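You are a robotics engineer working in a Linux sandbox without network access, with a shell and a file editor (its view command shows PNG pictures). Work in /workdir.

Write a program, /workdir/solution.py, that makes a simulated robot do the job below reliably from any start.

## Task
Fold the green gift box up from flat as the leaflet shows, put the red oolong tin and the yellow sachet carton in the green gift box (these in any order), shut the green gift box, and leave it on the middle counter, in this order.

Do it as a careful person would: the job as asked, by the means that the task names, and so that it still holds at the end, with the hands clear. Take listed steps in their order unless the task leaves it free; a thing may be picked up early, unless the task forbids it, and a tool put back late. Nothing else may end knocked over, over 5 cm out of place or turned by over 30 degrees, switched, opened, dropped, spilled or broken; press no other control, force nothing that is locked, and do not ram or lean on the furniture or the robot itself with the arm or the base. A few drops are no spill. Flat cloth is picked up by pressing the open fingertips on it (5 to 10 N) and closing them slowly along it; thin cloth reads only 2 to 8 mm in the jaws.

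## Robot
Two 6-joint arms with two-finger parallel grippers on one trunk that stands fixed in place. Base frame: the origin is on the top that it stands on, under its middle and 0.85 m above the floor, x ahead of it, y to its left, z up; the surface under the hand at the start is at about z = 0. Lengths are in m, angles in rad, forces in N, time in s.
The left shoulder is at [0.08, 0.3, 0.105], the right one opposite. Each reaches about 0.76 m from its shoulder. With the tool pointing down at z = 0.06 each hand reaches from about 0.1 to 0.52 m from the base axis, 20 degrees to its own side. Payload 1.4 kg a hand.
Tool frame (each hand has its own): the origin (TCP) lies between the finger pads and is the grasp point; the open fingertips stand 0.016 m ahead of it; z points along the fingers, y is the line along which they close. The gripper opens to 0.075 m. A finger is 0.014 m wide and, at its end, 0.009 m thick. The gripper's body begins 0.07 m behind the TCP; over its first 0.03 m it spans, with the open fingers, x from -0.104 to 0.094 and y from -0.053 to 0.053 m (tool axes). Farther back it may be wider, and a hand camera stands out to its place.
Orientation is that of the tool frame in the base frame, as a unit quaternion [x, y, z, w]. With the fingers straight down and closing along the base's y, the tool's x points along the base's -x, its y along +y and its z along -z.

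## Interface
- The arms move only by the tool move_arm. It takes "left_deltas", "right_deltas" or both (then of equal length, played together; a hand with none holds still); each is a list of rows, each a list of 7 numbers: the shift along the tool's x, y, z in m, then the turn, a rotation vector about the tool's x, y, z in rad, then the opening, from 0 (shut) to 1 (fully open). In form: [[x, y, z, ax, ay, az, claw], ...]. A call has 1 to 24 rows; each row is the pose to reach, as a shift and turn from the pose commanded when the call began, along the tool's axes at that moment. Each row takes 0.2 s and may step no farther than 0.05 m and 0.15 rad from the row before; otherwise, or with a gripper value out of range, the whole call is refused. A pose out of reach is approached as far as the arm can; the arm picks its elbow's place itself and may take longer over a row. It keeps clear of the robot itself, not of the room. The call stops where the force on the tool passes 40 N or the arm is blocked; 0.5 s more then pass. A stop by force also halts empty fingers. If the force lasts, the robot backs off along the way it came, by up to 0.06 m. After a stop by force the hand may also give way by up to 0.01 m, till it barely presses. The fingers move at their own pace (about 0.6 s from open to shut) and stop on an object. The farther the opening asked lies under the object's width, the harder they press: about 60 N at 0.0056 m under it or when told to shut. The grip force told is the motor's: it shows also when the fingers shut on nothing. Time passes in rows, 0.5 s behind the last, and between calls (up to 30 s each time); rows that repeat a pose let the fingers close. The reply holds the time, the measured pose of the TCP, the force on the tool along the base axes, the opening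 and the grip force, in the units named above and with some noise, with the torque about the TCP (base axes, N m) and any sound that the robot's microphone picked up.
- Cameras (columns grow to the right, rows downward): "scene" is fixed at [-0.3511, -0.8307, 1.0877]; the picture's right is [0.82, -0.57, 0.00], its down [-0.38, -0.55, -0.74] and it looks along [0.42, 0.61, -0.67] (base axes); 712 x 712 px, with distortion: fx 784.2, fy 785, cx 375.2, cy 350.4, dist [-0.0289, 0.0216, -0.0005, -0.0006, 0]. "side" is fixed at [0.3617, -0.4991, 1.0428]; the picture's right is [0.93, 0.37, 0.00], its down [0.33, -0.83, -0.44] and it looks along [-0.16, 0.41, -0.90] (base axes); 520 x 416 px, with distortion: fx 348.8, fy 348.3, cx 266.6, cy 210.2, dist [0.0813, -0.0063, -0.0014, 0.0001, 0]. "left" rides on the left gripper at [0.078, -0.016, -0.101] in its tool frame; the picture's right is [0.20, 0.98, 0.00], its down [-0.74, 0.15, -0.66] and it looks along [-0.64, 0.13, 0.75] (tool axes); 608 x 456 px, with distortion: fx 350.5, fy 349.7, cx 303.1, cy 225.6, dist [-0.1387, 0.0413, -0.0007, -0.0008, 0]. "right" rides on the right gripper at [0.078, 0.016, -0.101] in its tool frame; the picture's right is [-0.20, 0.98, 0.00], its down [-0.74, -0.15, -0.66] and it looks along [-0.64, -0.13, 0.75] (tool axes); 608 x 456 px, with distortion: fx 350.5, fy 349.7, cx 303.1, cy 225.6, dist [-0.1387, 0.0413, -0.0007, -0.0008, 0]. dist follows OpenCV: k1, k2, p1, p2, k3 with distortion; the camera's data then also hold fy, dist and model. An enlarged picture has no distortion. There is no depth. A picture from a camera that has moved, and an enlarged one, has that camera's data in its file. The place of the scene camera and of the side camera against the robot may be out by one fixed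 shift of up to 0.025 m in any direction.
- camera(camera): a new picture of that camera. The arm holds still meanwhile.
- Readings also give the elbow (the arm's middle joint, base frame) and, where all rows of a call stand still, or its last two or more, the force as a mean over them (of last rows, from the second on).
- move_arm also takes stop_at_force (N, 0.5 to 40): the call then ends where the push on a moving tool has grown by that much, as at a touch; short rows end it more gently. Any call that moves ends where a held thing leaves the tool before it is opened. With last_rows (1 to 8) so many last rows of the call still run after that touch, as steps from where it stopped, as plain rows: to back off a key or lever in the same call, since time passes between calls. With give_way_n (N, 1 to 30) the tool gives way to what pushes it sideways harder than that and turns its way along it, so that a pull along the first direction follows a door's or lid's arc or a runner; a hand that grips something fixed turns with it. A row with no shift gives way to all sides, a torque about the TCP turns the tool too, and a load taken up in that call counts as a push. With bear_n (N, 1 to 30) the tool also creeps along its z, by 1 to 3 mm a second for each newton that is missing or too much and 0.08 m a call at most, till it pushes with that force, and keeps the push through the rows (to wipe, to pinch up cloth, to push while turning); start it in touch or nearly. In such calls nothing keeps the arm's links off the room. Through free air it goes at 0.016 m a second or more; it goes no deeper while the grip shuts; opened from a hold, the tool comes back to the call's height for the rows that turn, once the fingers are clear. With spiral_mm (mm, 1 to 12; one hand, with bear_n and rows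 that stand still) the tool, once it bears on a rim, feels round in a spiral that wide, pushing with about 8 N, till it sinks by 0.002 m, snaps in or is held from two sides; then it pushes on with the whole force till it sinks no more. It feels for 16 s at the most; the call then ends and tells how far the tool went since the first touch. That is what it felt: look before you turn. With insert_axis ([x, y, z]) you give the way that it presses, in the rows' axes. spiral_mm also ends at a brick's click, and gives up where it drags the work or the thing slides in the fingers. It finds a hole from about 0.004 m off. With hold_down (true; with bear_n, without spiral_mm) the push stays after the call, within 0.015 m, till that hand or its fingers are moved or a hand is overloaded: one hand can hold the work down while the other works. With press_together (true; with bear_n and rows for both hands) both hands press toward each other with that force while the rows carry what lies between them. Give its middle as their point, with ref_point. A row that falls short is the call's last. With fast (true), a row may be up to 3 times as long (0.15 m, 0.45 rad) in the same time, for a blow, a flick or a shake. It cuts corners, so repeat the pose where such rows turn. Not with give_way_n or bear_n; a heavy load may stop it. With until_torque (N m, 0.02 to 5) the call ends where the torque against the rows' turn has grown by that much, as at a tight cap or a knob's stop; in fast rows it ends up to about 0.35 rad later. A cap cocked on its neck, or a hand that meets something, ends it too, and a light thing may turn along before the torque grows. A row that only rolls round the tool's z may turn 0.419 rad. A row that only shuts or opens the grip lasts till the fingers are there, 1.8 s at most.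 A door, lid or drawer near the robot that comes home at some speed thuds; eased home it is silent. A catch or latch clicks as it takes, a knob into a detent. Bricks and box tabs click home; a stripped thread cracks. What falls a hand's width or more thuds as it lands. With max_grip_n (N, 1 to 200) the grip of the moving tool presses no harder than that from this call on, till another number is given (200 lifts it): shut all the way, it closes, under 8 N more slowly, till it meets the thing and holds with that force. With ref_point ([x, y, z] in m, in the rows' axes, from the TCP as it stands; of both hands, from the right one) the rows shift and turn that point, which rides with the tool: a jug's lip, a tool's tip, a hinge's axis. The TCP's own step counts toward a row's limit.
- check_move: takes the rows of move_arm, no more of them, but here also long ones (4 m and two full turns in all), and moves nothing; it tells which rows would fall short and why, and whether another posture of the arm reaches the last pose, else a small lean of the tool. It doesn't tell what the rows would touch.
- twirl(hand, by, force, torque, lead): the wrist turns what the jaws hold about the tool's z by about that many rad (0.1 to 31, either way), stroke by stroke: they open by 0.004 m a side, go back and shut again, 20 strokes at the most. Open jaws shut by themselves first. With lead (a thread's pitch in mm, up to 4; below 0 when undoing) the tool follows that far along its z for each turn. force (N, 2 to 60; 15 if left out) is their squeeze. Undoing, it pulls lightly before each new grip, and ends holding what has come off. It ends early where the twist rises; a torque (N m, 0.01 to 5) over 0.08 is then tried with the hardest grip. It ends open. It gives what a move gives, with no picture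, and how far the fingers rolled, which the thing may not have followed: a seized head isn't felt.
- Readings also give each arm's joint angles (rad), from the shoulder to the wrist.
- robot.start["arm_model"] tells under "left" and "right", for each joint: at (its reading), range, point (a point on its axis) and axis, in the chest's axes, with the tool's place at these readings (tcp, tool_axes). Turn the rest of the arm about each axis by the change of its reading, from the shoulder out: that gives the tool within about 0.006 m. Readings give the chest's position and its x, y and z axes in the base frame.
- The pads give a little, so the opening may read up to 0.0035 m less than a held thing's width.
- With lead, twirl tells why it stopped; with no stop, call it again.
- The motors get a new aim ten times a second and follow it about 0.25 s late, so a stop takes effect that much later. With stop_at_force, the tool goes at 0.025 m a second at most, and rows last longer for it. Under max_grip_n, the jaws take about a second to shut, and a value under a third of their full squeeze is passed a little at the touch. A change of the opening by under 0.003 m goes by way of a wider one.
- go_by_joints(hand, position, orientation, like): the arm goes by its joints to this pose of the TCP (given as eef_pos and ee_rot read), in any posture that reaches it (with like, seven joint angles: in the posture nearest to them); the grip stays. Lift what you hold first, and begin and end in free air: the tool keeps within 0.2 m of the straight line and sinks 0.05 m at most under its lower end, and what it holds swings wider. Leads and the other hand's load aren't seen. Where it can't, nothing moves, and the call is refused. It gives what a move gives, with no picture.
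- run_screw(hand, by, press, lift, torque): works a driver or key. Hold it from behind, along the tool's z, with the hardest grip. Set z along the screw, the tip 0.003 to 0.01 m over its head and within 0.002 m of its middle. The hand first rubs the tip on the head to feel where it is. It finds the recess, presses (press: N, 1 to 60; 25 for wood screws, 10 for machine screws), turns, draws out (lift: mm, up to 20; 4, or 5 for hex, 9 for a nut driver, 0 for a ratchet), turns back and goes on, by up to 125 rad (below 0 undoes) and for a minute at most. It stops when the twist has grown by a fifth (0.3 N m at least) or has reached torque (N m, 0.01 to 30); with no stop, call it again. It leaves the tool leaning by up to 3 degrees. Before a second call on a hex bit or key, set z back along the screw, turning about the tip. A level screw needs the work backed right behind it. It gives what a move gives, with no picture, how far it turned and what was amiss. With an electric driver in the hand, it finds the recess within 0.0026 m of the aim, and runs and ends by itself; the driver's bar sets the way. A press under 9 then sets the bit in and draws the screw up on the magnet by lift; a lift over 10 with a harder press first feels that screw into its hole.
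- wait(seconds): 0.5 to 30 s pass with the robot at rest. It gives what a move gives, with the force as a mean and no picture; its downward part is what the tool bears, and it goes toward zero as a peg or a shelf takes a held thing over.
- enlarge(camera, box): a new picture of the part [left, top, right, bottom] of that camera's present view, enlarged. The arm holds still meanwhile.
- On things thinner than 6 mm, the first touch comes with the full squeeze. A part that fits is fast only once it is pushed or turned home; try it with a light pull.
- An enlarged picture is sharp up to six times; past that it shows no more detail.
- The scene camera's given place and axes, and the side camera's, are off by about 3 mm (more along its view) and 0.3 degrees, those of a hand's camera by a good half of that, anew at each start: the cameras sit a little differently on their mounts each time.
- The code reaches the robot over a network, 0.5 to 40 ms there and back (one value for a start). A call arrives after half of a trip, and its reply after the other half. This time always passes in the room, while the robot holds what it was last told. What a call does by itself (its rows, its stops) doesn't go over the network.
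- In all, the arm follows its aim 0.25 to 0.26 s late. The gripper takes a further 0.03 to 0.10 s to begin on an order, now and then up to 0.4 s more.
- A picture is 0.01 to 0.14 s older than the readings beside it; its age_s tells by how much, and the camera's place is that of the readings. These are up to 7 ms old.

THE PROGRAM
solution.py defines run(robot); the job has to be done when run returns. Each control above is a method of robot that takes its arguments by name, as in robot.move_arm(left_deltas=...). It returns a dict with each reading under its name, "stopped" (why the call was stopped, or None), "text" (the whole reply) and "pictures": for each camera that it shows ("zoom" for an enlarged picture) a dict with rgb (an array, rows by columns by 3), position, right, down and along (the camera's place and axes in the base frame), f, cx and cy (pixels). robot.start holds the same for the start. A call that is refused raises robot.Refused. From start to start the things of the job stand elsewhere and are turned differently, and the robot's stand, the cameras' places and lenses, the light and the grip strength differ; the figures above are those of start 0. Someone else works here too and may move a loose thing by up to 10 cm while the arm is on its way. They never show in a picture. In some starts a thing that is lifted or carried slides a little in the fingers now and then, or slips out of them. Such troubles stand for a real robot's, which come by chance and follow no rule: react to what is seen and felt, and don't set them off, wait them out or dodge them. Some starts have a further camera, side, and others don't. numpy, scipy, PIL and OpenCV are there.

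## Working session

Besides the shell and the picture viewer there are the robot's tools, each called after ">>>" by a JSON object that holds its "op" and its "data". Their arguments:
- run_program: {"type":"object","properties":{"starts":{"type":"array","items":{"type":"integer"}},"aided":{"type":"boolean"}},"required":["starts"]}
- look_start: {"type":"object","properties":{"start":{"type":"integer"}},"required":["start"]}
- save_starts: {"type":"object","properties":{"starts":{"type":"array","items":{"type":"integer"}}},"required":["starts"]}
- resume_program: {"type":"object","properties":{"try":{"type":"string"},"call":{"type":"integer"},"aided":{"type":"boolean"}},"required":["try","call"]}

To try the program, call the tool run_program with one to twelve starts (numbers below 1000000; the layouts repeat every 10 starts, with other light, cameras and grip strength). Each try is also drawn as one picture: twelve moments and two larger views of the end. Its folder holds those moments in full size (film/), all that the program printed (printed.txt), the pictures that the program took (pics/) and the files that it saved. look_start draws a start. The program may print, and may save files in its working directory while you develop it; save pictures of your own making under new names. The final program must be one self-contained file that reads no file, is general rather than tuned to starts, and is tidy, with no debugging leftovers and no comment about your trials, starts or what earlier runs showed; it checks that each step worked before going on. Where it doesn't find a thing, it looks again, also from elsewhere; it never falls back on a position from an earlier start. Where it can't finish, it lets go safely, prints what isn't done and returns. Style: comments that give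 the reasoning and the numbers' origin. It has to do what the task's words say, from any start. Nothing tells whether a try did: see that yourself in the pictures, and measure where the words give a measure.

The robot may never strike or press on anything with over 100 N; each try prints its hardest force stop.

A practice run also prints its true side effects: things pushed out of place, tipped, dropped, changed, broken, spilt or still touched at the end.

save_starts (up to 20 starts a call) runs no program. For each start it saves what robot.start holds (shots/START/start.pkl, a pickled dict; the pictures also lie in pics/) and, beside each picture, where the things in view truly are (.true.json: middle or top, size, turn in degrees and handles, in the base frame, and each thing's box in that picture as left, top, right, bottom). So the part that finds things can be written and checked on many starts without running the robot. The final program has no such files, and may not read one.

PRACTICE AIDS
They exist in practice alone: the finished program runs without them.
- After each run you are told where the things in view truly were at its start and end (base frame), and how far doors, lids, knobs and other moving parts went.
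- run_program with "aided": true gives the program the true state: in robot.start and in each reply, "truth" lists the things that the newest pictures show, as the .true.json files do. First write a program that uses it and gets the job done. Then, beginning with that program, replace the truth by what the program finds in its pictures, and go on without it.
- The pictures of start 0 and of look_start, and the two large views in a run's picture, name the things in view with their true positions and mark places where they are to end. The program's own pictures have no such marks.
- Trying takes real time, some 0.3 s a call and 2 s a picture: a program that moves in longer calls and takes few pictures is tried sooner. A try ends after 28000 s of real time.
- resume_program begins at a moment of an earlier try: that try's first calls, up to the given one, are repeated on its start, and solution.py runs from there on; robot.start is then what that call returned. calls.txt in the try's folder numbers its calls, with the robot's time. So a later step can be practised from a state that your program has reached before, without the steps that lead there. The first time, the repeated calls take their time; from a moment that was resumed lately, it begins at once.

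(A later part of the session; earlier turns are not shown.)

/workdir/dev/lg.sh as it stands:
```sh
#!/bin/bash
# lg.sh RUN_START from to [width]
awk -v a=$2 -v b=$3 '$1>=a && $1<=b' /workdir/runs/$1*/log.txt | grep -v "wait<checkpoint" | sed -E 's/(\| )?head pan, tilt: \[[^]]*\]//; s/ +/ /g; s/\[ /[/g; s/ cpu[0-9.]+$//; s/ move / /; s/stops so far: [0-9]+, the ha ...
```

```bash
cd /workdir; dev/lg.sh 087_start120 544 668 260
```

```text
 544 896.3 ====== fold_wing -1 cpu 115
 545 898.4 withdraw<release<fold_wing r8 F[-1 1 -4] w28.2 g0 
 546 904.6 travel<park<fold_wing r24 F[-6 -1 -2] w28.2 g0 
 547 905.5 travel<park<fold_wing r2 F[-6 0 -4] w28.2 g0 
 548 910.1 travel<approach<pinch<hold_front<fold_wing l17 F[1 -2 2] w28.4 g0 
 551 910.1 U[scsile] fit 0.88 box [234.6 -21.1 0.6] err [-9.4 3.9 -0.4] F 88 B 90 tuck 40 feL 89 beL 89 wL 93 oL 90 tL 83 iL 96 feR 89 beR 89 oR 91 tR 83(92!) iR 96(88!)
 552 911.6 approach<pinch<hold_front<fold_wing l1 F[2 -3 2] w28.4 g0 
 553 912.9 pinch<hold_front<fold_wing l4 F[1 1 2] w28.4 g0 
 554 914.5 shut_on_card<pinch<hold_front<fold_wing l5 F[0 0 -1] w2.4 g60 
 555 916.2 hold_front<fold_wing l6 F[-2 -2 8] w2.4 g60 {box248,16,0}
 557 916.2 U[scsi] fit 0.91 box [238.2 19.6 -0.1] err [-9.8 3.6 -0.1] F 88 B 90 tuck 40 feL 89 beL 89 wL 94 oL 90 tL 83 iL 96 feR 89 beR 89 oR 90 tR 83(92!) iR 96(88!)
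 558 921.0 travel<approach<fold_wing r19 F[5 -3 1] w0.0 g42 
 561 921.0 U[scsiri] fit 0.89 box [238.5 18.6 -0. ] err [-9.5 2.6 -0. ] F 88 B 90 tuck 41 feL 89 beL 89 wL 93 oL 91 tL 83 iL 96 feR 89 beR 89 oR 90 tR 83(92!) iR 96(88!)
 562 922.2 approach<fold_wing r1 F[-5 3 -1] w0.0 g42 
 563 924.4 fold_wing r8 F[4 -5 1] w0.0 g42 
 564 928.7 fold_wing r18 F[4 1 2] w34.0 g0 {lid1 wR88}
 565 931.3 fold_wing r10 F[-1 -16 4] w22.6 g3 {box255,29,6 wR105}
 566 932.8 fold_wing r5 F[-4 -7 2] w10.0 g1 {F90 lid4 wR108}
 567 938.3 wait wait<fold_wing 
 568 939.5 fold_wing r3 F[6 1 1] w68.2 g0 {box251,27,3 wR62}
 569 941.8 fold_wing r9 F[-2 2 -3] w68.2 g0 
 570 945.3 face<inspect<fold_wing r14 F[0 -1 -4] w68.2 g0 
 573 945.3 U[scsiri] fit 0.85 box [239.5 28.6 2.5] err [-9.5 3.6 0.5] TILT1 F 88 B 92 tuck 41 feL 89 beL 89 wL 93 oL 90 tL 83 iL 96 feR 89 beR 89 wR 62 oR 90 tR 83(91!) iR 96(88!)
 574 947.2 ====== fold_wing -1 cpu 120
 575 951.4 travel<approach<fold_wing r17 F[0 0 2] w48.7 g0 
 578 951.4 U[scsiri] fit 0.91 box [239.8 27.6 2. ] err [-9.2 2.6 0. ] TILT1 F 89 B 92 tuck 41 feL 89 beL 89 wL 93 oL 90 tL 83 iL 96 feR 89 beR 89 wR 63 oR 90 tR 83(91!) iR 96(88!)
 579 952.8 approach<fold_wing r1 F[6 -1 1] w48.7 g0 
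 580 954.9 fold_wing r8 F[2 -2 2] w48.7 g0 {box249,24,2^1}
 581 957.1 fold_wing r8 F[5 3 0] w34.1 g0 {lid-1 wR88 tR91}
 582 960.1 fold_wing r10 F[-1 -6 1] w21.6 g1 {wR147}
 583 961.2 fold_wing r5 F[5 1 1] w10.0 g0 stopped in row 3 (right hand): the held thing left the tool {wR166}
 584 962.9 fold_wing l3 F[1 0 17] w2.4 g60 r3 F[-4 -1 0] w8.3 g1 {wR168}
 585 968.4 wait wait<fold_wing 
 586 969.5 fold_wing r3 F[4 2 0] w68.3 g0 {wR99}
 587 971.9 fold_wing r9 F[-1 2 -4] w68.3 g0 {wR93}
 588 975.5 face<inspect<fold_wing r14 F[0 0 -3] w68.3 g0 
 589 976.2 go_b face<inspect<fold_wing r0 F[-2 -2 -4] w68.3 g0 
 592 976.2 U[scsiri] fit 0.82 box [239.4 27.1 1.8] err [-9.6 3.1 -0.2] F 89 B 90 tuck 45(41) feL 89 beL 89 wL 93 oL 90 tL 83 iL 96 feR 89 beR 89 wR 94 oR 90 tR 83(91) iR 96(88)
 593 978.1 ====== shut_lid cpu 121
 594 980.9 hold_front<shut_lid l11 F[1 3 8] w2.4 g60 {box256,-22,-18 tuck43}
 596 980.9 U[scsi] fit 0.91 box [245.6 -19.3 -17.8] err [-10.4 3.7 0.2] F 89 B 90 tuck 45 feL 89 beL 89 wL 93 oL 90 tL 83 iL 96 feR 89 beR 89 wR 94 oR 90 tR 83(91) iR 96(88)
 597 983.5 withdraw<release<shut_lid l8 F[0 -1 -3] w28.2 g0 {tuck48}
 598 989.5 travel<park<shut_lid l24 F[-5 0 -2] w28.2 g0 
 599 990.4 travel<park<shut_lid l2 F[-5 -1 -2] w28.2 g0 
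 600 991.1 go_b travel<park<shut_lid l0 F[6 0 1] w28.2 g0 
 602 991.1 U[scsi] fit 0.92 box [245.2 -19.8 -18. ] err [-9.8 3.2 0. ] F 88 B 90 tuck 49 feL 89 beL 89 wL 92 oL 90 tL 83 iL 96 feR 89 beR 89 wR 94 oR 90 tR 83(91) iR 96(88)
 603 995.2 travel<approach<shut_lid r11 F[0 0 2] w46.3 g0 
 606 995.2 U[scsiri] fit 0.93 box [246. -21.1 -17.8] err [-9. 1.9 0.2] F 90 B 90 tuck 48 feL 89 beL 89 wL 91 oL 90 tL 83 iL 96 feR 89 beR 89 wR 94 oR 90 tR 83(91) iR 96(88)
 607 996.6 approach<shut_lid r1 F[2 2 1] w46.3 g0 
 608 1002.6 shut_lid r24 F[2 0 3] w38.9 g2 {box252,-22,-18 lid20 tuck127}
 609 1005.2 shut_lid r10 F[-1 2 7] w40.9 g3 {lid55}
 610 1006.8 shut_lid r5 F[0 0 0] w33.8 g6 stopped in row 5 (right hand): the held thing left the tool {box239,-19,-19 lid61 tuck137}
 611 1008.1 shut_lid l1 F[4 -1 1] w28.2 g0 r1 F[2 2 4] w32.3 g1 {lid65 tuck140}
 612 1009.8 shut_lid r6 F[1 -4 2] w70.6 g5 {box236,-18,-19 F85 lid49 tuck83}
 613 1011.6 press_home<shut_lid r8 F[-2 -4 8] w69.8 g0 stopped in row 7 (right hand): the held thing left the tool {F88}
 614 1013.2 press_home<shut_lid l3 F[0 0 0] w28.2 g0 r3 F[-2 -3 13] w69.5 g0  stopped in row 3 (right hand): the force on the tool passed its limit at 42 N  {F91 lid46 tuck79}
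 614 1013.2 TROUBLE stopped in row 3 (right hand): the force on the tool passed its limit at 42 N  shut_lid:2123>press_home:2135>follow:1316>move:1066>move_together:1085>send:1117
 615 1014.0 let_go<recover<recover l1 F[-4 -2 -2] w28.2 g0  
 616 1015.9 withdraw<let_go<recover<recover l7 F[-3 0 -3] w53.0 g0  
 617 1016.7 let_go<recover<recover r1 F[2 -1 1] w70.0 g0  
 618 1018.6 withdraw<let_go<recover<recover r7 F[2 0 -2] w74.9 g0  {box224,-18,-19 lid36}
 619 1019.6 travel<park<let_go<recover<recover l2 F[2 1 2] w53.0 g0  
 620 1020.3 go_b travel<park<let_go<recover<recover l0 F[4 0 2] w53.0 g0  
 621 1026.6 travel<park<let_go<recover<recover r24 F[-5 -5 -5] w74.7 g0  {lid29}
 622 1031.1 travel<park<let_go<recover<recover r20 F[0 -1 2] w74.7 g0  
 623 1031.8 go_b travel<park<let_go<recover<recover r0 F[1 1 -3] w74.7 g0  
 624 1036.2 face<recover<recover l18 F[2 -2 1] w53.0 g0  
 625 1040.2 face<recover<recover r13 F[1 1 4] w74.7 g0  
 629 1040.2 U[scsileri] fit 0.86 box [214.7 -14.9 -19.6] err [-10.3 2.1 0.4] F 91 B 93 lid 28 tuck 81 feL 89 beL 89 wL 92 oL 90 tL 83 iL 96 feR 89 beR 89 wR 94 oR 91 tR 83(91) iR 96(88)
 630 1048.0 travel<park<recover<recover l20 F[-6 -2 -3] w53.0 g0  
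 631 1051.0 travel<park<recover<recover r12 F[-6 1 -2] w74.7 g0  
 632 1052.1 ====== shut_lid cpu 130
 633 1055.1 travel<approach<press_wall<shut_lid l12 F[0 0 2] w0.1 g46  
 636 1055.1 U[scsile] fit 0.91 box [214.5 -14.3 -19.8] err [-10.5 2.7 0.2] F 91 B 92 lid 29 tuck 84(79) feL 89 beL 89 wL 93 oL 90 tL 83 iL 96 feR 89 beR 89 wR 95 oR 90 tR 83(91) iR 96(88)
 637 1056.8 approach<press_wall<shut_lid l1 F[-5 1 -2] w0.1 g46  
 638 1058.9 press_wall<shut_lid l8 F[2 0 5] w0.1 g46  
 639 1063.8 travel<approach<shut_lid r17 F[-1 -4 -3] w59.9 g0  
 642 1063.8 U[scsiri] fit 0.95 box [214.3 -14.1 -19.7] err [-10.7 2.9 0.3] F 91 B 92 lid 29 tuck 82 feL 89 beL 89 wL 93 oL 90 tL 83 iL 96 feR 89 beR 89 wR 95 oR 90 tR 83(91) iR 96(88)
 643 1065.2 approach<shut_lid r1 F[1 3 3] w59.9 g0  
 644 1069.9 shut_lid r18 F[0 0 5] w39.7 g2  {lid60 tuck122}
 645 1072.0 shut_lid r5 F[2 -6 2] w31.2 g3  {box212,-17,-21 lid70 tuck134}
 646 1072.7 withdraw<release<shut_lid l6 F[0 -1 1] w0.1 g46  stopped in row 1 (right hand): the held thing left the tool 
 647 1074.4 withdraw<release<shut_lid l6 F[0 -1 -3] w0.1 g46 r6 F[1 2 4] w32.2 g4  
 648 1076.2 shut_lid r6 F[1 2 2] w70.6 g1  {lid62 tuck107}
 649 1078.3 press_home<shut_lid r8 F[1 0 4] w70.6 g2  {box209,-16,-21 lid91 tuck89}
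 650 1081.8 wait wait<press_home<shut_lid  
 651 1085.2 press_home<shut_lid r14 F[0 -4 -4] w70.3 g0  {lid85 tuck94}
 654 1085.2 BEYOND [array([937., 2540.]), array([6., 272.]), array([0., 471.])]
 655 1091.3 face<inspect<press_home<shut_l r23 F[-3 -5 -2] w70.3 g0  
 656 1092.0 go_b face<inspect<press_home<shut_lid r0 F[-3 -5 -4] w70.3 g0  
 659 1092.0 U[scsiri] fit 0.94 box [198.7 -13.1 -21.7] err [-10.3 2.9 -0.7] F 89 B 94(91) lid 90(85) tuck 89(94) feL 89 beL 89 wL 93 oL 90 tL 83 iL 96 feR 89 beR 89 wR 95 oR 91 tR 83(91) iR 96(88)
 660 1096.6 face<inspect<press_home<shut_l r14 F[0 -3 0] w70.3 g0  
 663 1096.6 U[scsiriri] fit 0.94 box [198.6 -12.3 -21.5] err [-10.4 3.7 -0.5] F 88 B 94 lid 83 tuck 90(94) feL 89 beL 89 wL 93 oL 90 tL 83 iL 96 feR 89 beR 89 wR 95 oR 91 tR 83(91) iR 96(88)
 664 1099.5 face<inspect<press_home<shut_l r5 F[2 0 2] w70.3 g0  
 667 1099.5 U[scsiririri] fit 0.90 box [199.1 -12.9 -21.5] err [-9.9 3.1 -0.5] F 89 B 93 lid 86 tuck 88(94) feL 89 beL 89 wL 93 oL 91 tL 83 iL 96 feR 89 beR 89 wR 95 oR 91 tR 83(91) iR 96(88)
 668 1101.6 ====== None cpu 138
```

```bash
cd /workdir; for s in 121 122 123 124 125 126 127 128 129; do n=$(grep "====== shut_lid" runs/087_start$s/log.txt | head -1 | awk '{print $1}'); echo "== $s"; dev/lg.sh 087_start$s $n 2000 330 | grep -E "^ *[0-9]+ [0-9.]+ (shut_lid|press_home|U\[scsiri\]|BEYOND|TROUBLE)" | sed -E 's/feL 89 beL 89//; s/oL [0-9]+ tL [^ ]+ iL [^ ]+ feR 89 beR 89//; s/oR .*//' | cut -c1-170; done
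```

```text
== 121
 610 1017.9 U[scsiri] fit 0.92 box [243.3 -19.2 -17.9] err [5.3 -1.2 0.1] F 90 B 90 tuck 47  wL 96  wR 101 
 612 1025.1 shut_lid r24 F[-3 -4 -1] w39.9 g2 stopped in row 24 (right hand): the held thing left the tool {lid28 tuck115}
 613 1028.3 shut_lid l11 F[-4 0 -2] w27.2 g0 r11 F[-3 -4 0] w39.1 g3 {box242,-19,-18 lid64 tuck112}
 614 1029.9 shut_lid r5 F[1 -1 4] w31.2 g1 {lid75 tuck102}
 615 1031.7 shut_lid r6 F[0 -5 -1] w69.9 g0 
 616 1033.8 press_home<shut_lid r8 F[2 -4 4] w69.6 g0 {lid91 tuck88}
 618 1040.7 press_home<shut_lid r14 F[0 -3 -4] w69.4 g0 
 621 1040.7 BEYOND [array([0., 3703.]), array([0., 55.]), array([0., 13.])]
 626 1044.0 U[scsiri] fit 0.93 box [246.2 -19.9 -17.9] err [4.2 -0.9 0.1] F 88 B 93 lid 90 tuck 89  wL 96  wR 101 
== 122
 643 1019.6 U[scsiri] fit 0.90 box [242. -19.2 -17.9] err [-4. 0.8 -0.9] F 90 B 90 tuck 41  wL 95  wR 98 
 645 1027.1 shut_lid r24 F[3 4 6] w38.3 g2 {B91 lid27 tuck123 wR93}
 646 1030.2 shut_lid r10 F[-2 -1 5] w44.5 g2 {box243,-19,-18 lid59 tuck119}
 647 1031.8 shut_lid r5 F[-2 1 0] w35.0 g3 stopped in row 5 (right hand): the held thing left the tool {box234,-17,-18 lid65 tuck131}
 648 1032.6 shut_lid l1 F[4 0 1] w28.2 g0 r1 F[2 0 5] w31.2 g6 {lid68 tuck136}
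 649 1034.4 shut_lid r6 F[1 -4 1] w70.0 g2 {lid62 tuck108}
 650 1036.5 press_home<shut_lid r8 F[1 2 5] w70.0 g2 {box230,-17,-17 lid91 tuck88}
 652 1043.4 press_home<shut_lid r14 F[0 -2 -3] w69.7 g0 {lid89 tuck91}
 655 1043.4 BEYOND [array([149., 3420.]), array([0., 96.]), array([0., 17.])]
 660 1047.0 U[scsiri] fit 0.87 box [226.2 -16.4 -17.6] err [-3.8 0.6 -0.6] F 89 B 95(91) lid 84(89) tuck 90  wL 95  wR 98(93) 
== 123
 618 975.8 U[scsiri] fit 0.89 box [244.5 -22.1 -18.8] err [9.5 -1.1 0.2] F 89 B 91 tuck 41  wL 96  wR 91 
 620 982.5 shut_lid r24 F[3 2 7] w39.8 g3 {lid28 tuck124}
 621 983.2 shut_lid r9 F[-3 -5 -2] w39.9 g2 stopped in row 1 (right hand): the held thing left the tool 
 622 986.0 shut_lid l9 F[-3 -1 -1] w28.4 g0 r9 F[-2 -3 4] w40.8 g2 {lid62 tuck119}
 623 987.6 shut_lid r5 F[3 -1 5] w31.8 g4 {box225,-19,-19 lid69 tuck131}
 624 989.4 shut_lid r6 F[1 -5 2] w70.4 g1 {lid62 tuck107}
 625 991.5 press_home<shut_lid r8 F[2 -6 2] w70.5 g1 {lid91 tuck88}
 627 998.3 press_home<shut_lid r14 F[0 -6 -3] w70.4 g0 
 630 998.3 BEYOND [array([810., 3367.]), array([2., 60.]), array([23., 162.])]
 635 1001.5 U[scsiri] fit 0.91 box [232.7 -20.1 -19.3] err [9.7 -1.1 -0.3] F 89 B 93 lid 90 tuck 89  wL 96  wR 91 
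== 124
 646 1040.2 U[scsiri] fit 0.94 box [244.9 -18. -17.7] err [-6.1 2. 0.3] F 91 B 89 tuck 41  wL 97  wR 101 
 648 1047.0 shut_lid r24 F[1 3 7] w40.1 g3 {lid30 tuck114}
 649 1050.1 shut_lid r10 F[-2 -5 2] w39.2 g3 {box255,-21,-18 lid65 tuck110}
 650 1051.6 shut_lid r5 F[2 -1 4] w31.7 g1 {lid74 tuck102 iL93}
 651 1053.4 shut_lid r6 F[1 -6 -1] w69.6 g0 
 652 1055.5 press_home<shut_lid r8 F[2 -1 4] w69.8 g2 {lid91 tuck88}
 654 1062.4 press_home<shut_lid r14 F[0 -3 -4] w69.7 g0 
 657 1062.4 BEYOND [array([0., 3405.]), array([0., 0.]), array([0., 5302.])]
 661 1064.7 U[scsiri] fit 0.88 box [249.1 -18.8 -17.8] err [-6.9 2.2 0.2] F 91 B 94 lid 83(91!) tuck 92(88)  wL 97  wR 101 
== 125
 651 1027.7 U[scsiri] fit 0.94 box [248. -23.8 -18.6] err [3. -3.8 -0.6] F 89 B 91 tuck 41  wL 101  wR 97 
 653 1033.7 shut_lid r24 F[-4 -3 -1] w38.9 g2 stopped in row 20 (right hand): the held thing left the tool {lid12 tuck116}
 654 1037.2 shut_lid l15 F[-1 0 0] w28.3 g0 r15 F[-1 0 3] w40.5 g2 {box249,-21,-19 lid67 tuck109}
 655 1038.8 shut_lid r5 F[-1 1 -3] w31.8 g0 stopped in row 5 (right hand): the held thing left the tool {lid76 tuck101}
 656 1039.5 shut_lid l1 F[-4 0 -1] w28.3 g0 r1 F[2 -3 2] w31.8 g1 
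 657 1041.2 shut_lid r6 F[1 -5 -2] w69.7 g0 
 658 1043.4 press_home<shut_lid r8 F[0 -1 3] w70.1 g1 {lid91 tuck88}
 660 1050.2 press_home<shut_lid r14 F[1 -6 -3] w69.6 g0 
 663 1050.2 BEYOND [array([0., 4378.]), array([0., 0.]), array([0., 0.])]
 668 1053.6 U[scsiri] fit 0.88 box [253. -25.2 -19.2] err [2. -4.2 -0.2] F 89 B 94 lid 85(91) tuck 90  wL 101  wR 97 
== 126
 678 1101.2 U[scsiri] fit 0.95 box [246.8 -24.1 -18.8] err [3.8 -4.1 -0.8] F 90 B 88 tuck 40  wL 99  wR 104(100) 
 680 1108.4 shut_lid r24 F[-1 -1 0] w40.3 g2 stopped in row 24 (right hand): the held thing left the tool {lid30 tuck114 tL86}
 681 1111.6 shut_lid l11 F[4 0 -1] w28.6 g0 r11 F[-2 -2 3] w44.0 g2 {box248,-21,-19 lid64 tuck106}
 682 1113.2 shut_lid r5 F[-1 0 -3] w30.8 g0 stopped in row 5 (right hand): the held thing left the tool {lid73 tuck102}
 683 1113.9 shut_lid l1 F[5 0 2] w28.6 g0 r1 F[1 -1 3] w31.0 g1 {lid76}
 684 1115.6 shut_lid r6 F[-1 -5 -2] w69.9 g0 
 685 1117.7 press_home<shut_lid r8 F[1 -4 4] w70.1 g2 {lid91 tuck88}
 687 1124.6 press_home<shut_lid r14 F[-1 -5 -4] w70.2 g0 
 690 1124.6 BEYOND [array([0., 3893.]), array([0., 1.]), array([0., 4915.])]
 695 1128.0 U[scsiri] fit 0.91 box [250.9 -25.4 -19.2] err [3.9 -4.4 -0.2] F 89 B 93 lid 90 tuck 89  wL 99  wR 104(100) 
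== 127
 599 970.4 U[scsiri] fit 0.88 box [245.2 -20.6 -18.2] err [-3.8 -1.6 -0.2] F 90 B 89 tuck 41  wL 102  wR 97 
 601 976.5 shut_lid r24 F[-5 -4 0] w43.4 g1 stopped in row 22 (right hand): the held thing left the tool {B91 lid9 tuck114}
 602 980.4 shut_lid l14 F[-3 0 -3] w28.3 g0 r14 F[-1 -1 3] w40.9 g3 {box256,-21,-17 lid67 tuck108}
 603 982.4 shut_lid r5 F[0 2 3] w31.9 g1 {lid76 tuck101}
 604 984.1 shut_lid r6 F[-1 -4 -2] w70.3 g0 
 605 986.3 press_home<shut_lid r8 F[-1 1 5] w70.5 g2 {lid91 tuck88}
 607 993.1 press_home<shut_lid r14 F[1 -3 -3] w69.8 g0 
 610 993.1 BEYOND [array([0., 3532.]), array([0., 1467.]), array([0., 0.])]
 615 996.2 U[scsiri] fit 0.87 box [251. -22.3 -17.6] err [-4. -1.3 -0.6] F 89 B 92 lid 90 tuck 89  wL 102  wR 97 
== 128
 674 1099.7 U[scsiri] fit 0.92 box [239.6 -23.1 -18.9] err [4.6 -1.1 0.1] F 89 B 92 tuck 41  wL 98  wR 96 
 676 1106.9 shut_lid r24 F[2 1 4] w40.0 g2  {lid25 tuck120 tR90}
 677 1107.7 shut_lid r10 F[-3 -3 -1] w40.3 g2  stopped in row 1 (right hand): the held thing left the tool 
 678 1110.7 shut_lid l10 F[-4 -1 -2] w28.2 g0 r10 F[0 0 3] w39.1 g3  {lid64 tuck116}
 679 1112.4 shut_lid r5 F[0 -2 4] w34.7 g2  {box230,-22,-19 lid72}
 680 1114.2 shut_lid r6 F[1 -6 1] w70.5 g1  {lid65 tuck105}
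 681 1116.3 press_home<shut_lid r8 F[0 5 6] w70.6 g2  {lid91 tuck88}
 683 1123.3 press_home<shut_lid r14 F[0 -6 -3] w70.5 g0  
 686 1123.3 BEYOND [array([390., 4005.]), array([0., 0.]), array([1., 122.])]
 691 1127.0 U[scsiri] fit 0.88 box [232. -22.5 -18.9] err [5. -0.5 0.1] F 88 B 94 lid 85(91) tuck 91  wL 98  wR 96 
== 129
 624 999.1 U[scsiri] fit 0.92 box [245.5 -20.9 -19. ] err [-1.5 2.1 0. ] F 90 B 91(88) lid -4(1) tuck 42  wL 96  wR 99 
 626 1005.1 shut_lid r24 F[-4 -3 0] w43.1 g1 stopped in row 21 (right hand): the held thing left the tool {lid10 tuck113}
 627 1009.0 shut_lid l14 F[-4 0 -2] w28.4 g0 r14 F[-1 1 4] w44.4 g2 {lid65 tuck108}
 628 1010.5 shut_lid r5 F[-1 0 -3] w31.3 g0 stopped in row 5 (right hand): the held thing left the tool {box250,-24,-19 lid74 tuck102}
 629 1011.3 shut_lid l1 F[-4 0 -1] w28.4 g0 r1 F[1 0 4] w31.4 g1 
 630 1013.1 shut_lid r6 F[-1 -2 0] w70.5 g0 
 631 1015.3 press_home<shut_lid r8 F[0 -2 5] w70.6 g2 {lid91 tuck88}
 633 1022.2 press_home<shut_lid r14 F[0 -6 -3] w70.3 g0 
 636 1022.2 BEYOND [array([0., 4118.]), array([0., 75.]), array([0., 0.])]
 641 1028.0 U[scsiri] fit 0.89 box [248.1 -22.5 -19. ] err [-1.9 1.5 0. ] F 88 B 93 lid 90 tuck 89  wL 96  wR 99 
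```

```bash
cd /workdir; sed -n 1,297p src/a_geometry.py
```

```text
"""Folds the green gift box, packs the red tin and the yellow carton, and shuts the box.

Lengths are in mm, forces in N, angles in degrees (joint angles in rad); poses are 4 x 4 matrices.

The program keeps a model of the box (its pose and sixteen creases) and fits it to pictures after
every step. The same fit calibrates the cameras and the arms, whose readings alone are several
degrees off. What the model shows decides the next step, so a step that failed is done again.
"""
import collections
import contextlib
import copy
import itertools
import re

import cv2
import numpy as np
from scipy.sparse.csgraph import dijkstra
from scipy.spatial.transform import Rotation


class Trouble(Exception):
    """A step did not go as meant: let go, look, and decide anew."""


class Blocked(Trouble):
    """There is no free way to a pose; nothing has moved."""


# ---------------------------------------------------------------------------------- geometry

X, Y, Z = np.eye(3)
NIL = np.zeros(3)
HANDS = ('left', 'right')
SIGN = {'left': 1, 'right': -1}
OTHER = {'left': 'right', 'right': 'left'}
norm = np.linalg.norm


def unit(v):
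    return np.asarray(v, float) / norm(v)


def dot(a, b):
    return np.einsum('...i,...i->...', a, b)


def length(vectors):
    return np.sqrt(dot(vectors, vectors))


def heading(azimuth):
    return np.array([np.cos(np.radians(azimuth)), np.sin(np.radians(azimuth)), 0])


def bearing(v):
    return np.degrees(np.arctan2(v[1], v[0]))


def wrap(angle):
    return (angle + 180) % 360 - 180


def spin(vector):
    """Rotation matrix of a rotation vector in degrees."""
    return cv2.Rodrigues(np.radians(np.asarray(vector, float)))[0]


def turn(axis, angle):
    return spin(unit(axis) * angle)


def rotvec(R):
    return np.degrees(cv2.Rodrigues(np.ascontiguousarray(R))[0][:, 0])


def pose(p=NIL, R=np.eye(3)):
    T = np.eye(4)
    T[:3, :3], T[:3, 3] = R, p
    return T


def up(z):
    return pose([0, 0, z])


def flat(x, y, yaw):
    return pose([x, y, 0], turn(Z, yaw))


def about(point, vector):
    R = spin(vector)
    return pose(point - R @ point, R)


def inv(T):
    return pose(-T[:3, :3].T @ T[:3, 3], T[:3, :3].T)


def apply(T, points):
    return np.asarray(points, float) @ T[:3, :3].T + T[:3, 3]


def mix(A, B, share):
    """The pose that share of the way from A to B."""
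    return pose(A[:3, 3] + share * (B[:3, 3] - A[:3, 3]), A[:3, :3] @ spin(share * rotvec(A[:3, :3].T @ B[:3, :3])))


def gap(A, B):
    """Distance and angle between two poses."""
    return norm(A[:3, 3] - B[:3, 3]), norm(rotvec(A[:3, :3].T @ B[:3, :3]))


def blend(x, table):
    """Row of a table, interpolated at x in its first column."""
    columns = np.array(table, float).T
    return [np.interp(x, columns[0], column) for column in columns[1:]]


# ---------------------------------------------------------------------------------- the box
# The box's frame lies under the middle of its floor: x (called u) towards the lid, y (v) to the
# left. Panels are outlined where they lie in the flat blank; sizes are measured from pictures of it.
# A crease reads 0 when flat and 90 when the box is finished.

CARD = 3.0
HALF_DEPTH, HALF_WIDTH, HEIGHT = 51.4, 83.3, 61.1
LID_FOOT, LID_END, TUCK_END = 112.5, 212.1, 266.0
EAR_FOOT, WING_FOOT = 80.0, 72.3
OUTER_END, TOP_END, INNER_END = 144.3, 151.0, 209.5
LETTER = {1: 'L', -1: 'R'}


def _panels():
    """name: (parent, a point on the crease, outline)"""
    def both(half):
        return half + [(u, -v) for u, v in half[::-1]]

    def strip(u0, u1, v):
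        return both([(u0, v), (u1, v)])

    notch = [(11 * np.cos(a) - LID_FOOT, 11 * np.sin(a)) for a in np.radians([15, 45, 70, 90])]
    tuck = [(LID_END, 67), (246, 67), (253.7, 65.5), (260.1, 61.1), (264.5, 54.7), (TUCK_END, 47)]
    ear = [(54.5, EAR_FOOT), (54.5, 123), (58.5, 127.3), (93.5, 127.3), (108, 103), (109.7, EAR_FOOT)]
    wing = [(114, WING_FOOT), (118, 87), (127, 100), (140, 112), (155.5, 122.5), (185.5, 122.5), (204, WING_FOOT)]
    outer = [(-52, HALF_WIDTH), (-52, OUTER_END), (52, OUTER_END), (52, HALF_WIDTH)]
    top = [(-48.5, OUTER_END), (-48.5, TOP_END), (48.5, TOP_END), (48.5, OUTER_END)]
    inner = [(-48.2, TOP_END), (-45, INNER_END), (-10, INNER_END), (-8, 212.5), (8, 212.5), (10, INNER_END),
             (45, INNER_END), (48.2, TOP_END)]
    panels = {'floor': (None, None, strip(-HALF_DEPTH, HALF_DEPTH, HALF_WIDTH)),
              'front': ('floor', (-HALF_DEPTH, 0), both(notch + [(-LID_FOOT, EAR_FOOT), (-HALF_DEPTH, EAR_FOOT)])),
              'back': ('floor', (HALF_DEPTH, 0), strip(HALF_DEPTH, LID_FOOT, EAR_FOOT)),
              'lid': ('back', (LID_FOOT, 0), strip(LID_FOOT, LID_END, WING_FOOT)),
              'tuck': ('lid', (LID_END, 0), both(tuck))}
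    for s, k in LETTER.items():
        for name, parent, v, outline in (('front ear', 'front', EAR_FOOT, [(-u, v) for u, v in ear]),
                                         ('back ear', 'back', EAR_FOOT, ear), ('wing', 'lid', WING_FOOT, wing),
                                         ('outer', 'floor', HALF_WIDTH, outer), ('top', 'outer' + k, OUTER_END, top),
                                         ('inner', 'top' + k, TOP_END, inner)):
            panels[name + k] = (parent, (0, s * v), [(u, s * w) for u, w in outline])
    return panels


PANELS = _panels()
NAMES = list(PANELS)
CREASES = NAMES[1:]


def _hinge(name):
    """A point on the crease (at mid-thickness), its axis, and the way from it to the panel's free end."""
    point = np.array([*PANELS[name][1], CARD / 2])
    out = np.sign([point[0], point[1], 0])
    return point, np.cross(out, Z), out


def _twist(point, axis):
    A = np.zeros((4, 4))
    A[:3, :3] = np.cross(np.eye(3), axis)
    A[:3, 3] = np.cross(point, axis)
    return A


def _hangs_on(panel, crease):
    return panel is not None and (panel == crease or _hangs_on(PANELS[panel][0], crease))


HINGE = {name: _hinge(name) for name in CREASES}
TWIST = {name: _twist(*HINGE[name][:2]) for name in CREASES}
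HANGS_ON = np.array([[_hangs_on(panel, crease) for crease in CREASES] for panel in NAMES])


def fold(angles, box=np.eye(4)):
    """Pose of every panel. Creases not named are flat; angles may be arrays, for many boxes at once."""
    poses = {'floor': box}
    for name in CREASES:
        a, A = np.radians(angles.get(name, 0))[..., None, None], TWIST[name]
        poses[name] = poses[PANELS[name][0]] @ (np.eye(4) + np.sin(a) * A + (1 - np.cos(a)) * (A @ A))
    return poses


def _map():
    """Which panel lies where in the blank, four cells to the mm, with 80 mm of margin."""
    cells = np.full((620 * 4, 560 * 4), 255, np.uint8)
    for i, name in enumerate(NAMES):
        corners = (np.array(PANELS[name][2]) + [200, 310]) * 4 - .5
        cv2.fillPoly(cells, [np.round(corners * 16).astype(np.int32)], i, shift=4)
    return cells


PANEL_MAP = _map()
OUTSIDE = np.array([cv2.distanceTransform((PANEL_MAP[2::4, 2::4] != i).astype(np.uint8), cv2.DIST_L2, 5)
                    for i in range(len(NAMES))])


def lookup(cells, u, v, per_mm=1):
    rows = np.clip((v + 310) * per_mm, 0, cells.shape[0] - 1).astype(int)
    return cells[rows, np.clip((u + 200) * per_mm, 0, cells.shape[1] - 1).astype(int)]


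def cast(poses, eye, rays, names=NAMES):
    """What each ray meets first: distance, panel number (-1: none), and whether it is a face, not a cut edge."""
    far, who, face = np.full(len(rays), np.inf), np.full(len(rays), -1), np.zeros(len(rays), bool)
    for name in names:
        i, start, way = NAMES.index(name), apply(inv(poses[name]), eye), rays @ poses[name][:3, :3]
        for z, out in ((CARD, 1), (0, -1)):
            t = (z - start[2]) / np.where(abs(way[:, 2]) < 1e-9, 1e-9, way[:, 2])
            near = np.flatnonzero((t > 0) & (t < far))
            near = near[lookup(PANEL_MAP, start[0] + t[near] * way[near, 0], start[1] + t[near] * way[near, 1], 4) == i]
            far[near], who[near], face[near] = t[near], i, (start[2] - z) * out > 0
    return far, who, face


RIM_STEP = 3.0


def _rims():
    """Points along the cut edges: panel number, place, and the way out of the panel."""
    rows = []
    for i, name in enumerate(NAMES):
        outline = np.array(PANELS[name][2], float)
        for a, b in zip(outline, np.roll(outline, -1, 0)):
            count = int(norm(b - a) / RIM_STEP) - 1
            for share in (np.arange(count) + 1) / (count + 1):
                p, along = a + share * (b - a), unit(b - a)
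                for out in ([-along[1], along[0]], [along[1], -along[0]]):
                    if lookup(PANEL_MAP, *(p + .8 * np.array(out)), 4) == 255:
                        rows.append([i, *p, CARD / 2, *out, 0])
    rows = np.array(rows)
    return rows[:, 0].astype(int), rows[:, 1:4], rows[:, 4:]


def _folds():
    """Points along the creases: panel number, its parent's number, place, and the crease's axis."""
    rows = []
    for name in CREASES:
        point, axis, out = HINGE[name]
        corners = np.c_[PANELS[name][2], np.zeros(len(PANELS[name][2]))]
        ends = corners[abs((corners - point) @ out) < .1] @ axis
        for along in np.arange(ends.min() + RIM_STEP, ends.max() - RIM_STEP, RIM_STEP):
            rows.append([NAMES.index(name), NAMES.index(PANELS[name][0]), *point + along * axis, *axis])
    rows = np.array(rows)
    return rows[:, 0].astype(int), rows[:, 1].astype(int), rows[:, 2:5], rows[:, 5:]


RIM_PANEL, RIM_POINT, RIM_OUT = _rims()
FOLD_PANEL, FOLD_PARENT, FOLD_POINT, FOLD_AXIS = _folds()


def stacked(poses):
    return np.stack(np.broadcast_arrays(*[poses[name] for name in NAMES]), -3)


def carry(frames, points):
    """Each point, moved by its own frame."""
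    return swing(frames, points) + frames[..., :3, 3]


def swing(frames, vectors):
    return np.einsum('...ij,...j->...i', frames[..., :3, :3], vectors)


def _hull(name):
    """Sixteen corners round the panel, for drawing it."""
    corners = list(cv2.convexHull(np.float32(PANELS[name][2]))[:, 0])
    while len(corners) < 16:
        i = int(np.argmax([norm(corners[k] - corners[k - 1]) for k in range(len(corners))]))
        corners.insert(i, (corners[i] + corners[i - 1]) / 2)
    return np.c_[corners, np.full(16, CARD / 2), np.ones(16)]


HULL = {name: _hull(name) for name in NAMES}


def outlines(poses, names=NAMES):
    """Corners of these panels in the room: boxes x panels x corners x 3."""
    parts = [HULL[name] @ np.swapaxes(poses[name].reshape(-1, 4, 4), 1, 2) for name in names]
    return np.stack(np.broadcast_arrays(*parts), 1)[..., :3]
```

```bash
cd /workdir; for s in 120 121 122 123 124 125 126 127 128 129; do n=$(grep "====== fold_wing" runs/087_start$s/log.txt | head -1 | awk '{print $1}'); m=$(grep "====== shut_lid" runs/087_start$s/log.txt | head -1 | awk '{print $1}'); echo "== $s"; dev/lg.sh 087_start$s $n $m 330 | grep -E "^ *[0-9]+ [0-9.]+ (fold_wing|======|wait|TROUBLE)" | grep -E "w[LR][0-9]|=====" | sed -E 's/stopped in row ([0-9]+) \((left|right) hand\): the held thing left the tool/LEFT\1/; s/fold_wing //; s/F\[[^]]*\] //g; s/^ *[0-9]+ [0-9.]+ //; s/cpu [0-9]+//; s/ g[0-9]+//g' | tr '\n' ';' | sed 's/======/\n  /g' | cut -c1-330; echo; done
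```

```text
== 120

   1 ;l19 w33.9 {wL84};l10 w21.0 {wL146};l5 w9.6 {wL165};l3 w68.5 {wL96};l9 w68.5 {B89 wL92};
   -1 ;r18 w34.0 {lid1 wR88};r10 w22.6 {box255,29,6 wR105};r5 w10.0 {F90 lid4 wR108};r3 w68.2 {box251,27,3 wR62};
   -1 ;r8 w34.1 {lid-1 wR88 tR91};r10 w21.6 {wR147};r5 w10.0 LEFT3 {wR166};l3 w2.4 r3 w8.3 {wR168};r3 w68.3 {wR99};r9 w68.3 {wR93};
   shut_lid ;

== 121

   1 ;l20 w33.3 {wL90};l10 w22.0 {wL146};l5 w9.5 {wL166};l3 w67.6 {wL96};
   -1 ;r18 w33.9 {wR90};r10 w21.8 {wR146};r5 w7.9 {wR169};r3 w67.8 {wR100};
   shut_lid ;

== 122

   1 ;l20 w34.0 {wL87};l10 w21.7 {wL146};l5 w8.6 {wL167};l3 w68.2 {wL97};
   -1 ;r19 w33.9 {wR90};r10 w22.5 {box249,34,7 wR106};r3 w67.9 {box246,32,4 wR62};
   -1 ;r10 w34.3 {lid-1 wR91 tR86};r10 w21.9 {wR149};r5 w9.4 LEFT4 {wR168};r3 w68.1 {wR98};
   shut_lid ;

== 123

   1 ;l19 w34.0 {wL90};l10 w21.3 {wL146};l5 w10.1 LEFT3 {box227,-23,0 wL165};l3 w68.6 {wL97};
   -1 ;r19 w33.6 {wR88};r10 w21.9 {box229,25,3 wR141};r5 w8.9 {wR166};r3 w68.3 {wR107};r9 w68.3 {B90 wR91};
   shut_lid ;

== 124

   1 ;l19 w34.1 {wL84};l10 w19.3 {box244,-29,-3 wL142};l5 w8.4 {wL166};l3 w68.5 {wL98};
   -1 ;r18 w33.6 {wR88};r10 w21.9 {box250,33,7 wR105};r3 w67.8 {box246,30,4^1 wR62};
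   -1 ;r10 w33.9 {lid-1 wR89};r10 w22.0 {wR150};r5 w8.7 {wR169};r3 w67.5 {wR100};
   shut_lid ;

== 125

   1 ;l19 w34.3 {wL90};l10 w21.2 {wL147};l5 w8.2 LEFT4 {wL170};l3 w67.9 {wL100};
   -1 ;r18 w33.9 {wR88};r10 w21.8 {box237,28,2 wR142};r5 w9.3 {wR165};r3 w67.6 {wR96};
   shut_lid ;

== 126

   1 ;l19 w33.8 {wL84};l10 w20.1 {box235,-18,-1 wL144};l5 w7.8 {wL168};l3 w68.0 {wL99};
   -1 ;r18 w33.5 {wR86};r10 w23.0 {wR146};r5 w7.8 {wR170};r3 w68.0 {wR100};
   shut_lid ;

== 127

   1 ;l19 w34.2 {box240,-19,1 wL86};l10 w22.2 {wL147};l5 w7.6 {wL170};l3 w68.5 {wL100};
   -1 ;r18 w34.3 {wR88};r10 w22.0 {wR146};r5 w9.2 {wR166};r3 w67.5 {wR97};
   shut_lid ;

== 128

   1 ;l19 w33.6  {wL87 iL88};l10 w22.1  {wL145};l5 w7.4  {wL171};wait wait< {wL168};l3 w68.3  {wL98};
   -1 ;r18 w34.6  {wR92};r10 w25.2  {box231,24,4 wR136};r5 w9.5  {wR163};r3 w67.8  {wR95};
   shut_lid ;

== 129

   1 ;l19 w33.8 {wL84};l10 w21.7 {wL147};l5 w8.1 {wL168};l3 w67.6 {wL98};l9 w67.6 {B91 wL95};
   -1 ;r18 w33.9 {wR89};r10 w21.8 {wR145};r5 w8.8 {wR167};r3 w67.9 {wR98};
   shut_lid ;
```

```bash
cd /workdir; for s in 120 121 122 123 124 125 126 127 128 129; do echo "== $s: $(grep -E "======|TROUBLE" runs/087_start$s/log.txt | sed -E 's/^ *([0-9]+) +[0-9.]+ ====== /\1:/; s/ cpu [0-9]+//; s/^ *[0-9]+ +[0-9.]+ TROUBLE (.{0,40}).*/!!\1/' | tr '\n' ' ')"; done
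```

```text
== 120: 38:set_aside carton 57:lift_tuck 82:lift_tuck 96:raise_lid 126:lift_front 151:lift_front 167:fold_back 196:break_top 1 237:fold_ear 1 back 263:fold_ear 1 front 276:raise_side 1 294:set_back_upright 1 306:roll_side 1 334:break_top -1 381:fold_ear -1 back 406:fold_ear -1 front 419:raise_side -1 441:roll_side -1 461:pack carton 489:pack tin 516:fold_wing 1 544:fold_wing -1 574:fold_wing -1 593:shut_lid !!stopped in row 3 (right hand): the force 632:shut_lid 668:None 
== 121: 37:set_aside carton 56:pull_back 70:lift_tuck 95:lift_tuck 109:raise_lid 139:lift_front 164:lift_front 180:fold_back 213:break_top 1 259:fold_ear 1 back 285:fold_ear 1 front 298:raise_side 1 316:set_back_upright 1 328:roll_side 1 354:break_top -1 400:fold_ear -1 back 425:fold_ear -1 front 438:raise_side -1 457:roll_side -1 485:pack carton 513:pack tin 542:fold_wing 1 569:fold_wing -1 598:shut_lid 635:None 
== 122: 39:set_aside carton 58:pull_back 70:lift_tuck 94:lift_tuck 108:raise_lid 138:lift_front 162:lift_front 178:fold_back 207:break_top 1 251:fold_ear 1 back 277:fold_ear 1 front 291:raise_side 1 313:set_back_upright 1 325:roll_side 1 351:seat_tab 1 363:break_top -1 409:fold_ear -1 back 434:fold_ear -1 front 447:raise_side -1 470:roll_side -1 498:pack carton 528:pack tin 555:fold_wing 1 582:fold_wing -1 611:fold_wing -1 630:shut_lid 661:None 
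== 123: 34:set_aside tin 53:set_aside carton 72:pull_back 85:lift_tuck 110:lift_tuck 124:raise_lid 153:lift_front 178:lift_front 194:fold_back 223:break_top 1 268:fold_ear 1 back 293:fold_ear 1 front 306:raise_side 1 324:set_back_upright 1 336:roll_side 1 362:break_top -1 408:fold_ear -1 back 433:fold_ear -1 front 446:raise_side -1 465:roll_side -1 493:pack carton 521:pack tin 548:fold_wing 1 577:fold_wing -1 607:shut_lid 644:None 
== 124: 43:set_aside carton 62:lift_tuck 87:lift_tuck 101:raise_lid 131:lift_front 155:lift_front 171:fold_back 201:break_top 1 245:fold_ear 1 back 271:fold_ear 1 front 288:raise_side 1 306:set_back_upright 1 318:roll_side 1 344:break_top -1 390:fold_ear -1 back 415:fold_ear -1 front 432:raise_side -1 450:roll_side -1 478:pack carton 506:pack tin !!stopped in row 5 (left hand): the force  533:pack tin 560:fold_wing 1 588:fold_wing -1 617:fold_wing -1 634:shut_lid 662:None 
== 125: 34:set_aside carton !!the carton is not in the jaws set_aside: 60:set_aside carton 81:pull_back 94:lift_tuck 119:lift_tuck 133:raise_lid 163:lift_front 187:lift_front 203:fold_back 233:break_top 1 277:fold_ear 1 back 303:fold_ear 1 front 316:raise_side 1 334:set_back_upright 1 346:roll_side 1 372:break_top -1 417:fold_ear -1 back 442:fold_ear -1 front 459:raise_side -1 481:roll_side -1 509:seat_tab -1 522:pack carton 550:pack tin 577:fold_wing 1 608:fold_wing -1 639:shut_lid 669:None 
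== 126: 35:set_aside carton 54:pull_back 66:lift_tuck 92:lift_tuck 106:raise_lid !!the box is not as it was raise_lid:1718> 136:raise_lid !!the box is not as it was raise_lid:1718> 161:raise_lid !!the box is not as it was raise_lid:1718> 186:raise_lid 213:lift_front 237:lift_front 253:fold_back 283:break_top 1 327:fold_ear 1 back 352:fold_ear 1 front 365:raise_side 1 383:set_back_upright 1 395:roll_side 1 421:break_top -1 467:fold_ear -1 back 494:fold_ear -1 front 507:raise_side -1 526:roll_side -1 554:pack carton 583:pack tin 610:fold_wing 1 637:fold_wing -1 666:shut_lid 705:None 
== 127: 37:set_aside carton 56:pull_back 68:lift_tuck 93:lift_tuck 107:raise_lid 137:lift_front 162:lift_front 178:fold_back 207:break_top 1 251:fold_ear 1 back 277:fold_ear 1 front 290:raise_side 1 308:set_back_upright 1 320:roll_side 1 346:break_top -1 391:fold_ear -1 back 416:fold_ear -1 front 429:raise_side -1 447:roll_side -1 475:pack carton 503:pack tin 531:fold_wing 1 559:fold_wing -1 588:shut_lid 624:None 
== 128: 35:set_aside carton !!the carton is not in the jaws set_aside: 58:set_aside carton 79:pull_back 91:lift_tuck 115:lift_tuck 130:lift_tuck 144:raise_lid 174:lift_front 198:lift_front 214:fold_back 243:break_top 1 290:fold_ear 1 back 316:fold_ear 1 front 329:raise_side 1 348:set_back_upright 1 360:roll_side 1 386:break_top -1 432:fold_ear -1 back 459:fold_ear -1 front 472:raise_side -1 490:roll_side -1 518:pack carton 546:pack tin !!stopped in row 5 (left hand): the held t 577:pack tin 605:fold_wing 1 633:fold_wing -1 662:shut_lid 692:None 
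== 129: 35:set_aside tin 54:set_aside carton 73:pull_back 86:lift_tuck 111:lift_tuck 125:raise_lid 155:lift_front 180:lift_front 196:fold_back 225:break_top 1 270:fold_ear 1 back 295:fold_ear 1 front 308:raise_side 1 326:set_back_upright 1 338:roll_side 1 364:break_top -1 410:fold_ear -1 back 435:fold_ear -1 front 448:raise_side -1 471:roll_side -1 499:pack carton 528:pack tin 556:fold_wing 1 583:fold_wing -1 612:shut_lid 650:None 
```

```bash
cd /workdir; n=$(grep "====== raise_lid" runs/087_start126/log.txt | head -1 | awk '{print $1}'); dev/lg.sh 087_start126 $((n-12)) $((n+75)) 230
```

```text
 96 160.2 U[scsile] fit 0.91 box [88.6 98.1 0.2] err [0.6 -3.9 -0.8] tuck 24
 97 161.7 approach<lift_edge<lift_tuck l1 F[-4 3 -1] w0.0 g41 
 98 165.4 lift_edge<lift_tuck l16 F[4 -1 -1] w0.0 g40 
 99 166.3 lift_edge<lift_tuck l2 F[6 0 -2] w0.0 g40 {tuck26}
 100 169.1 lift_edge<lift_tuck l11 F[7 -3 4] w0.0 g41 {tuck88}
 101 172.6 wait wait<lift_edge<lift_tuck 
 102 175.6 lift_edge<lift_tuck l12 F[0 0 -3] w0.0 g40 {tuck48}
 105 175.6 U[scsile] fit 0.90 box [88.4 97.8 0.2] err [1.4 -4.2 -0.8] tuck 50
 106 177.6 ====== raise_lid cpu 30
 107 179.3 withdraw<release<pinch_tuck<raise_lid r6 F[1 0 -4] w0.0 g39 
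 108 186.5 travel<park<pinch_tuck<raise_lid r24 F[-5 -1 -2] w0.0 g38 
 109 188.2 travel<park<pinch_tuck<raise_lid r6 F[-6 1 -3] w0.0 g38 
 110 189.2 travel<approach<pinch_tuck<raise_lid l2 F[5 -4 0] w67.9 g0 
 113 189.2 U[scsile] fit 0.82 box [88.2 97.6 0.2] err [1.2 -4.4 -0.8] tuck 51
 114 190.9 approach<pinch_tuck<raise_lid l1 F[5 -4 1] w67.9 g0 
 115 192.2 pinch_tuck<raise_lid l4 F[-1 -1 2] w67.9 g0 
 116 195.0 shut_on_card<pinch_tuck<raise_lid l11 F[-4 5 8] w1.7 g53 {box82,103,0 tuck89}
 117 196.5 slide<raise_lid l5 F[-8 3 5] w1.7 g53 {box108,102,0 tuck86}
 118 199.9 travel<approach<pin<raise_lid r13 F[3 1 0] w0.0 g38 
 121 199.9 U[scsiri] fit 0.78 box [110.4 98. -0.7] err [1.4 -4. -0.7] tuck 90(86)
 121 199.9 TROUBLE the box is not as it was raise_lid:1718>pin:1495>approach:1419
 122 201.4 let_go<recover<recover l1 F[1 0 -2] w1.7 g53 
 123 203.4 withdraw<let_go<recover<recover l7 F[0 -1 -2] w26.9 g0 {box92,102,1 tuck50}
 124 204.1 let_go<recover<recover r1 F[-1 -3 -1] w0.0 g39 
 125 205.6 withdraw<let_go<recover<recover r5 F[-1 1 -3] w0.0 g38 
 126 211.3 travel<park<let_go<recover<recover l22 F[5 1 2] w26.9 g0 
 127 214.3 travel<park<let_go<recover<recover r12 F[-6 1 -3] w0.0 g39 
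 128 218.3 face<recover<recover l16 F[2 -2 3] w26.9 g0 
 129 222.5 face<recover<recover r17 F[-1 3 3] w0.0 g38 
 133 222.5 U[scsileri] fit 0.85 box [95.7 97.8 0.6] err [3.7 -4.2 -0.4] tuck 52
 134 227.3 travel<park<recover<recover l16 F[-5 -1 -1] w26.9 g0 
 135 231.4 travel<park<recover<recover r17 F[-6 0 -3] w0.0 g38 
 136 232.4 ====== raise_lid cpu 37
 137 236.3 travel<approach<pinch_tuck<raise_lid l16 F[-5 4 -2] w67.4 g0 
 140 236.3 U[scsile] fit 0.84 box [95.7 97.5 0.6] err [3.7 -4.5 -0.4] tuck 52
 141 237.7 approach<pinch_tuck<raise_lid l1 F[3 -3 1] w67.4 g0 
 142 239.0 pinch_tuck<raise_lid l4 F[0 0 2] w67.4 g0 
 143 241.8 shut_on_card<pinch_tuck<raise_lid l11 F[3 -4 13] w2.0 g53 {tuck90}
 144 243.1 slide<raise_lid l4 F[-7 3 6] w2.0 g53 {box108,104,0 tuck86}
 145 246.6 travel<approach<pin<raise_lid r14 F[3 2 1] w0.0 g39 
 148 246.6 U[scsiri] fit 0.76 box [111.8 99.4 -0.7] err [3.8 -4.6 -0.7] tuck 90(86)
 148 246.6 TROUBLE the box is not as it was raise_lid:1718>pin:1495>approach:1419
 149 248.1 let_go<recover<recover l1 F[-3 1 0] w2.0 g53 
 150 250.0 withdraw<let_go<recover<recover l7 F[0 0 -3] w27.2 g0 {box94,104,1 tuck51}
 151 250.7 let_go<recover<recover r1 F[2 1 0] w0.0 g38 
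 152 252.2 withdraw<let_go<recover<recover r5 F[-1 1 -3] w0.0 g39 
 153 256.9 travel<park<let_go<recover<recover l17 F[5 0 2] w27.2 g0 
 154 259.9 travel<park<let_go<recover<recover r12 F[-6 1 -2] w0.0 g39 
 155 264.3 face<recover<recover r17 F[0 3 3] w0.0 g39 
 159 264.3 U[scsileri] fit 0.86 box [97.9 99.1 0.1] err [3.9 -4.9 -0.9] tuck 52
 160 270.3 travel<park<recover<recover r17 F[-6 0 -3] w0.0 g38 
 161 271.3 ====== raise_lid cpu 42
 162 275.3 travel<approach<pinch_tuck<raise_lid l17 F[-5 4 -2] w67.9 g0 
 165 275.3 U[scsile] fit 0.85 box [98. 98.9 0.2] err [4. -5.1 -0.8] tuck 53
 166 276.8 approach<pinch_tuck<raise_lid l1 F[-4 3 -1] w67.9 g0 
 167 278.1 pinch_tuck<raise_lid l4 F[0 -1 2] w67.9 g0 
 168 280.8 shut_on_card<pinch_tuck<raise_lid l11 F[2 -2 9] w2.9 g6 {box91,105,0 tuck89}
 169 282.2 slide<raise_lid l4 F[-8 3 4] w2.9 g7 {box106,105,0 tuck86}
 170 285.4 travel<approach<pin<raise_lid r13 F[3 3 1] w0.0 g39 
 173 285.4 U[scsiri] fit 0.80 box [111.2 100.1 -0.6] err [5.2 -4.9 -0.6] tuck 89(86)
 173 285.4 TROUBLE the box is not as it was raise_lid:1718>pin:1495>approach:1419
 174 286.9 let_go<recover<recover l1 F[-5 4 0] w2.9 g6 
 175 288.8 withdraw<let_go<recover<recover l7 F[0 0 -3] w27.9 g0 {box93,103,1 tuck51}
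 176 289.6 let_go<recover<recover r1 F[3 2 0] w0.0 g38 
 177 291.1 withdraw<let_go<recover<recover r5 F[-2 0 -3] w0.0 g38 
 178 296.1 travel<park<let_go<recover<recover l19 F[5 1 2] w27.9 g0 
 179 299.1 travel<park<let_go<recover<recover r12 F[-7 2 -2] w0.0 g38 
 180 303.6 face<recover<recover r17 F[0 4 2] w0.0 g38 
```

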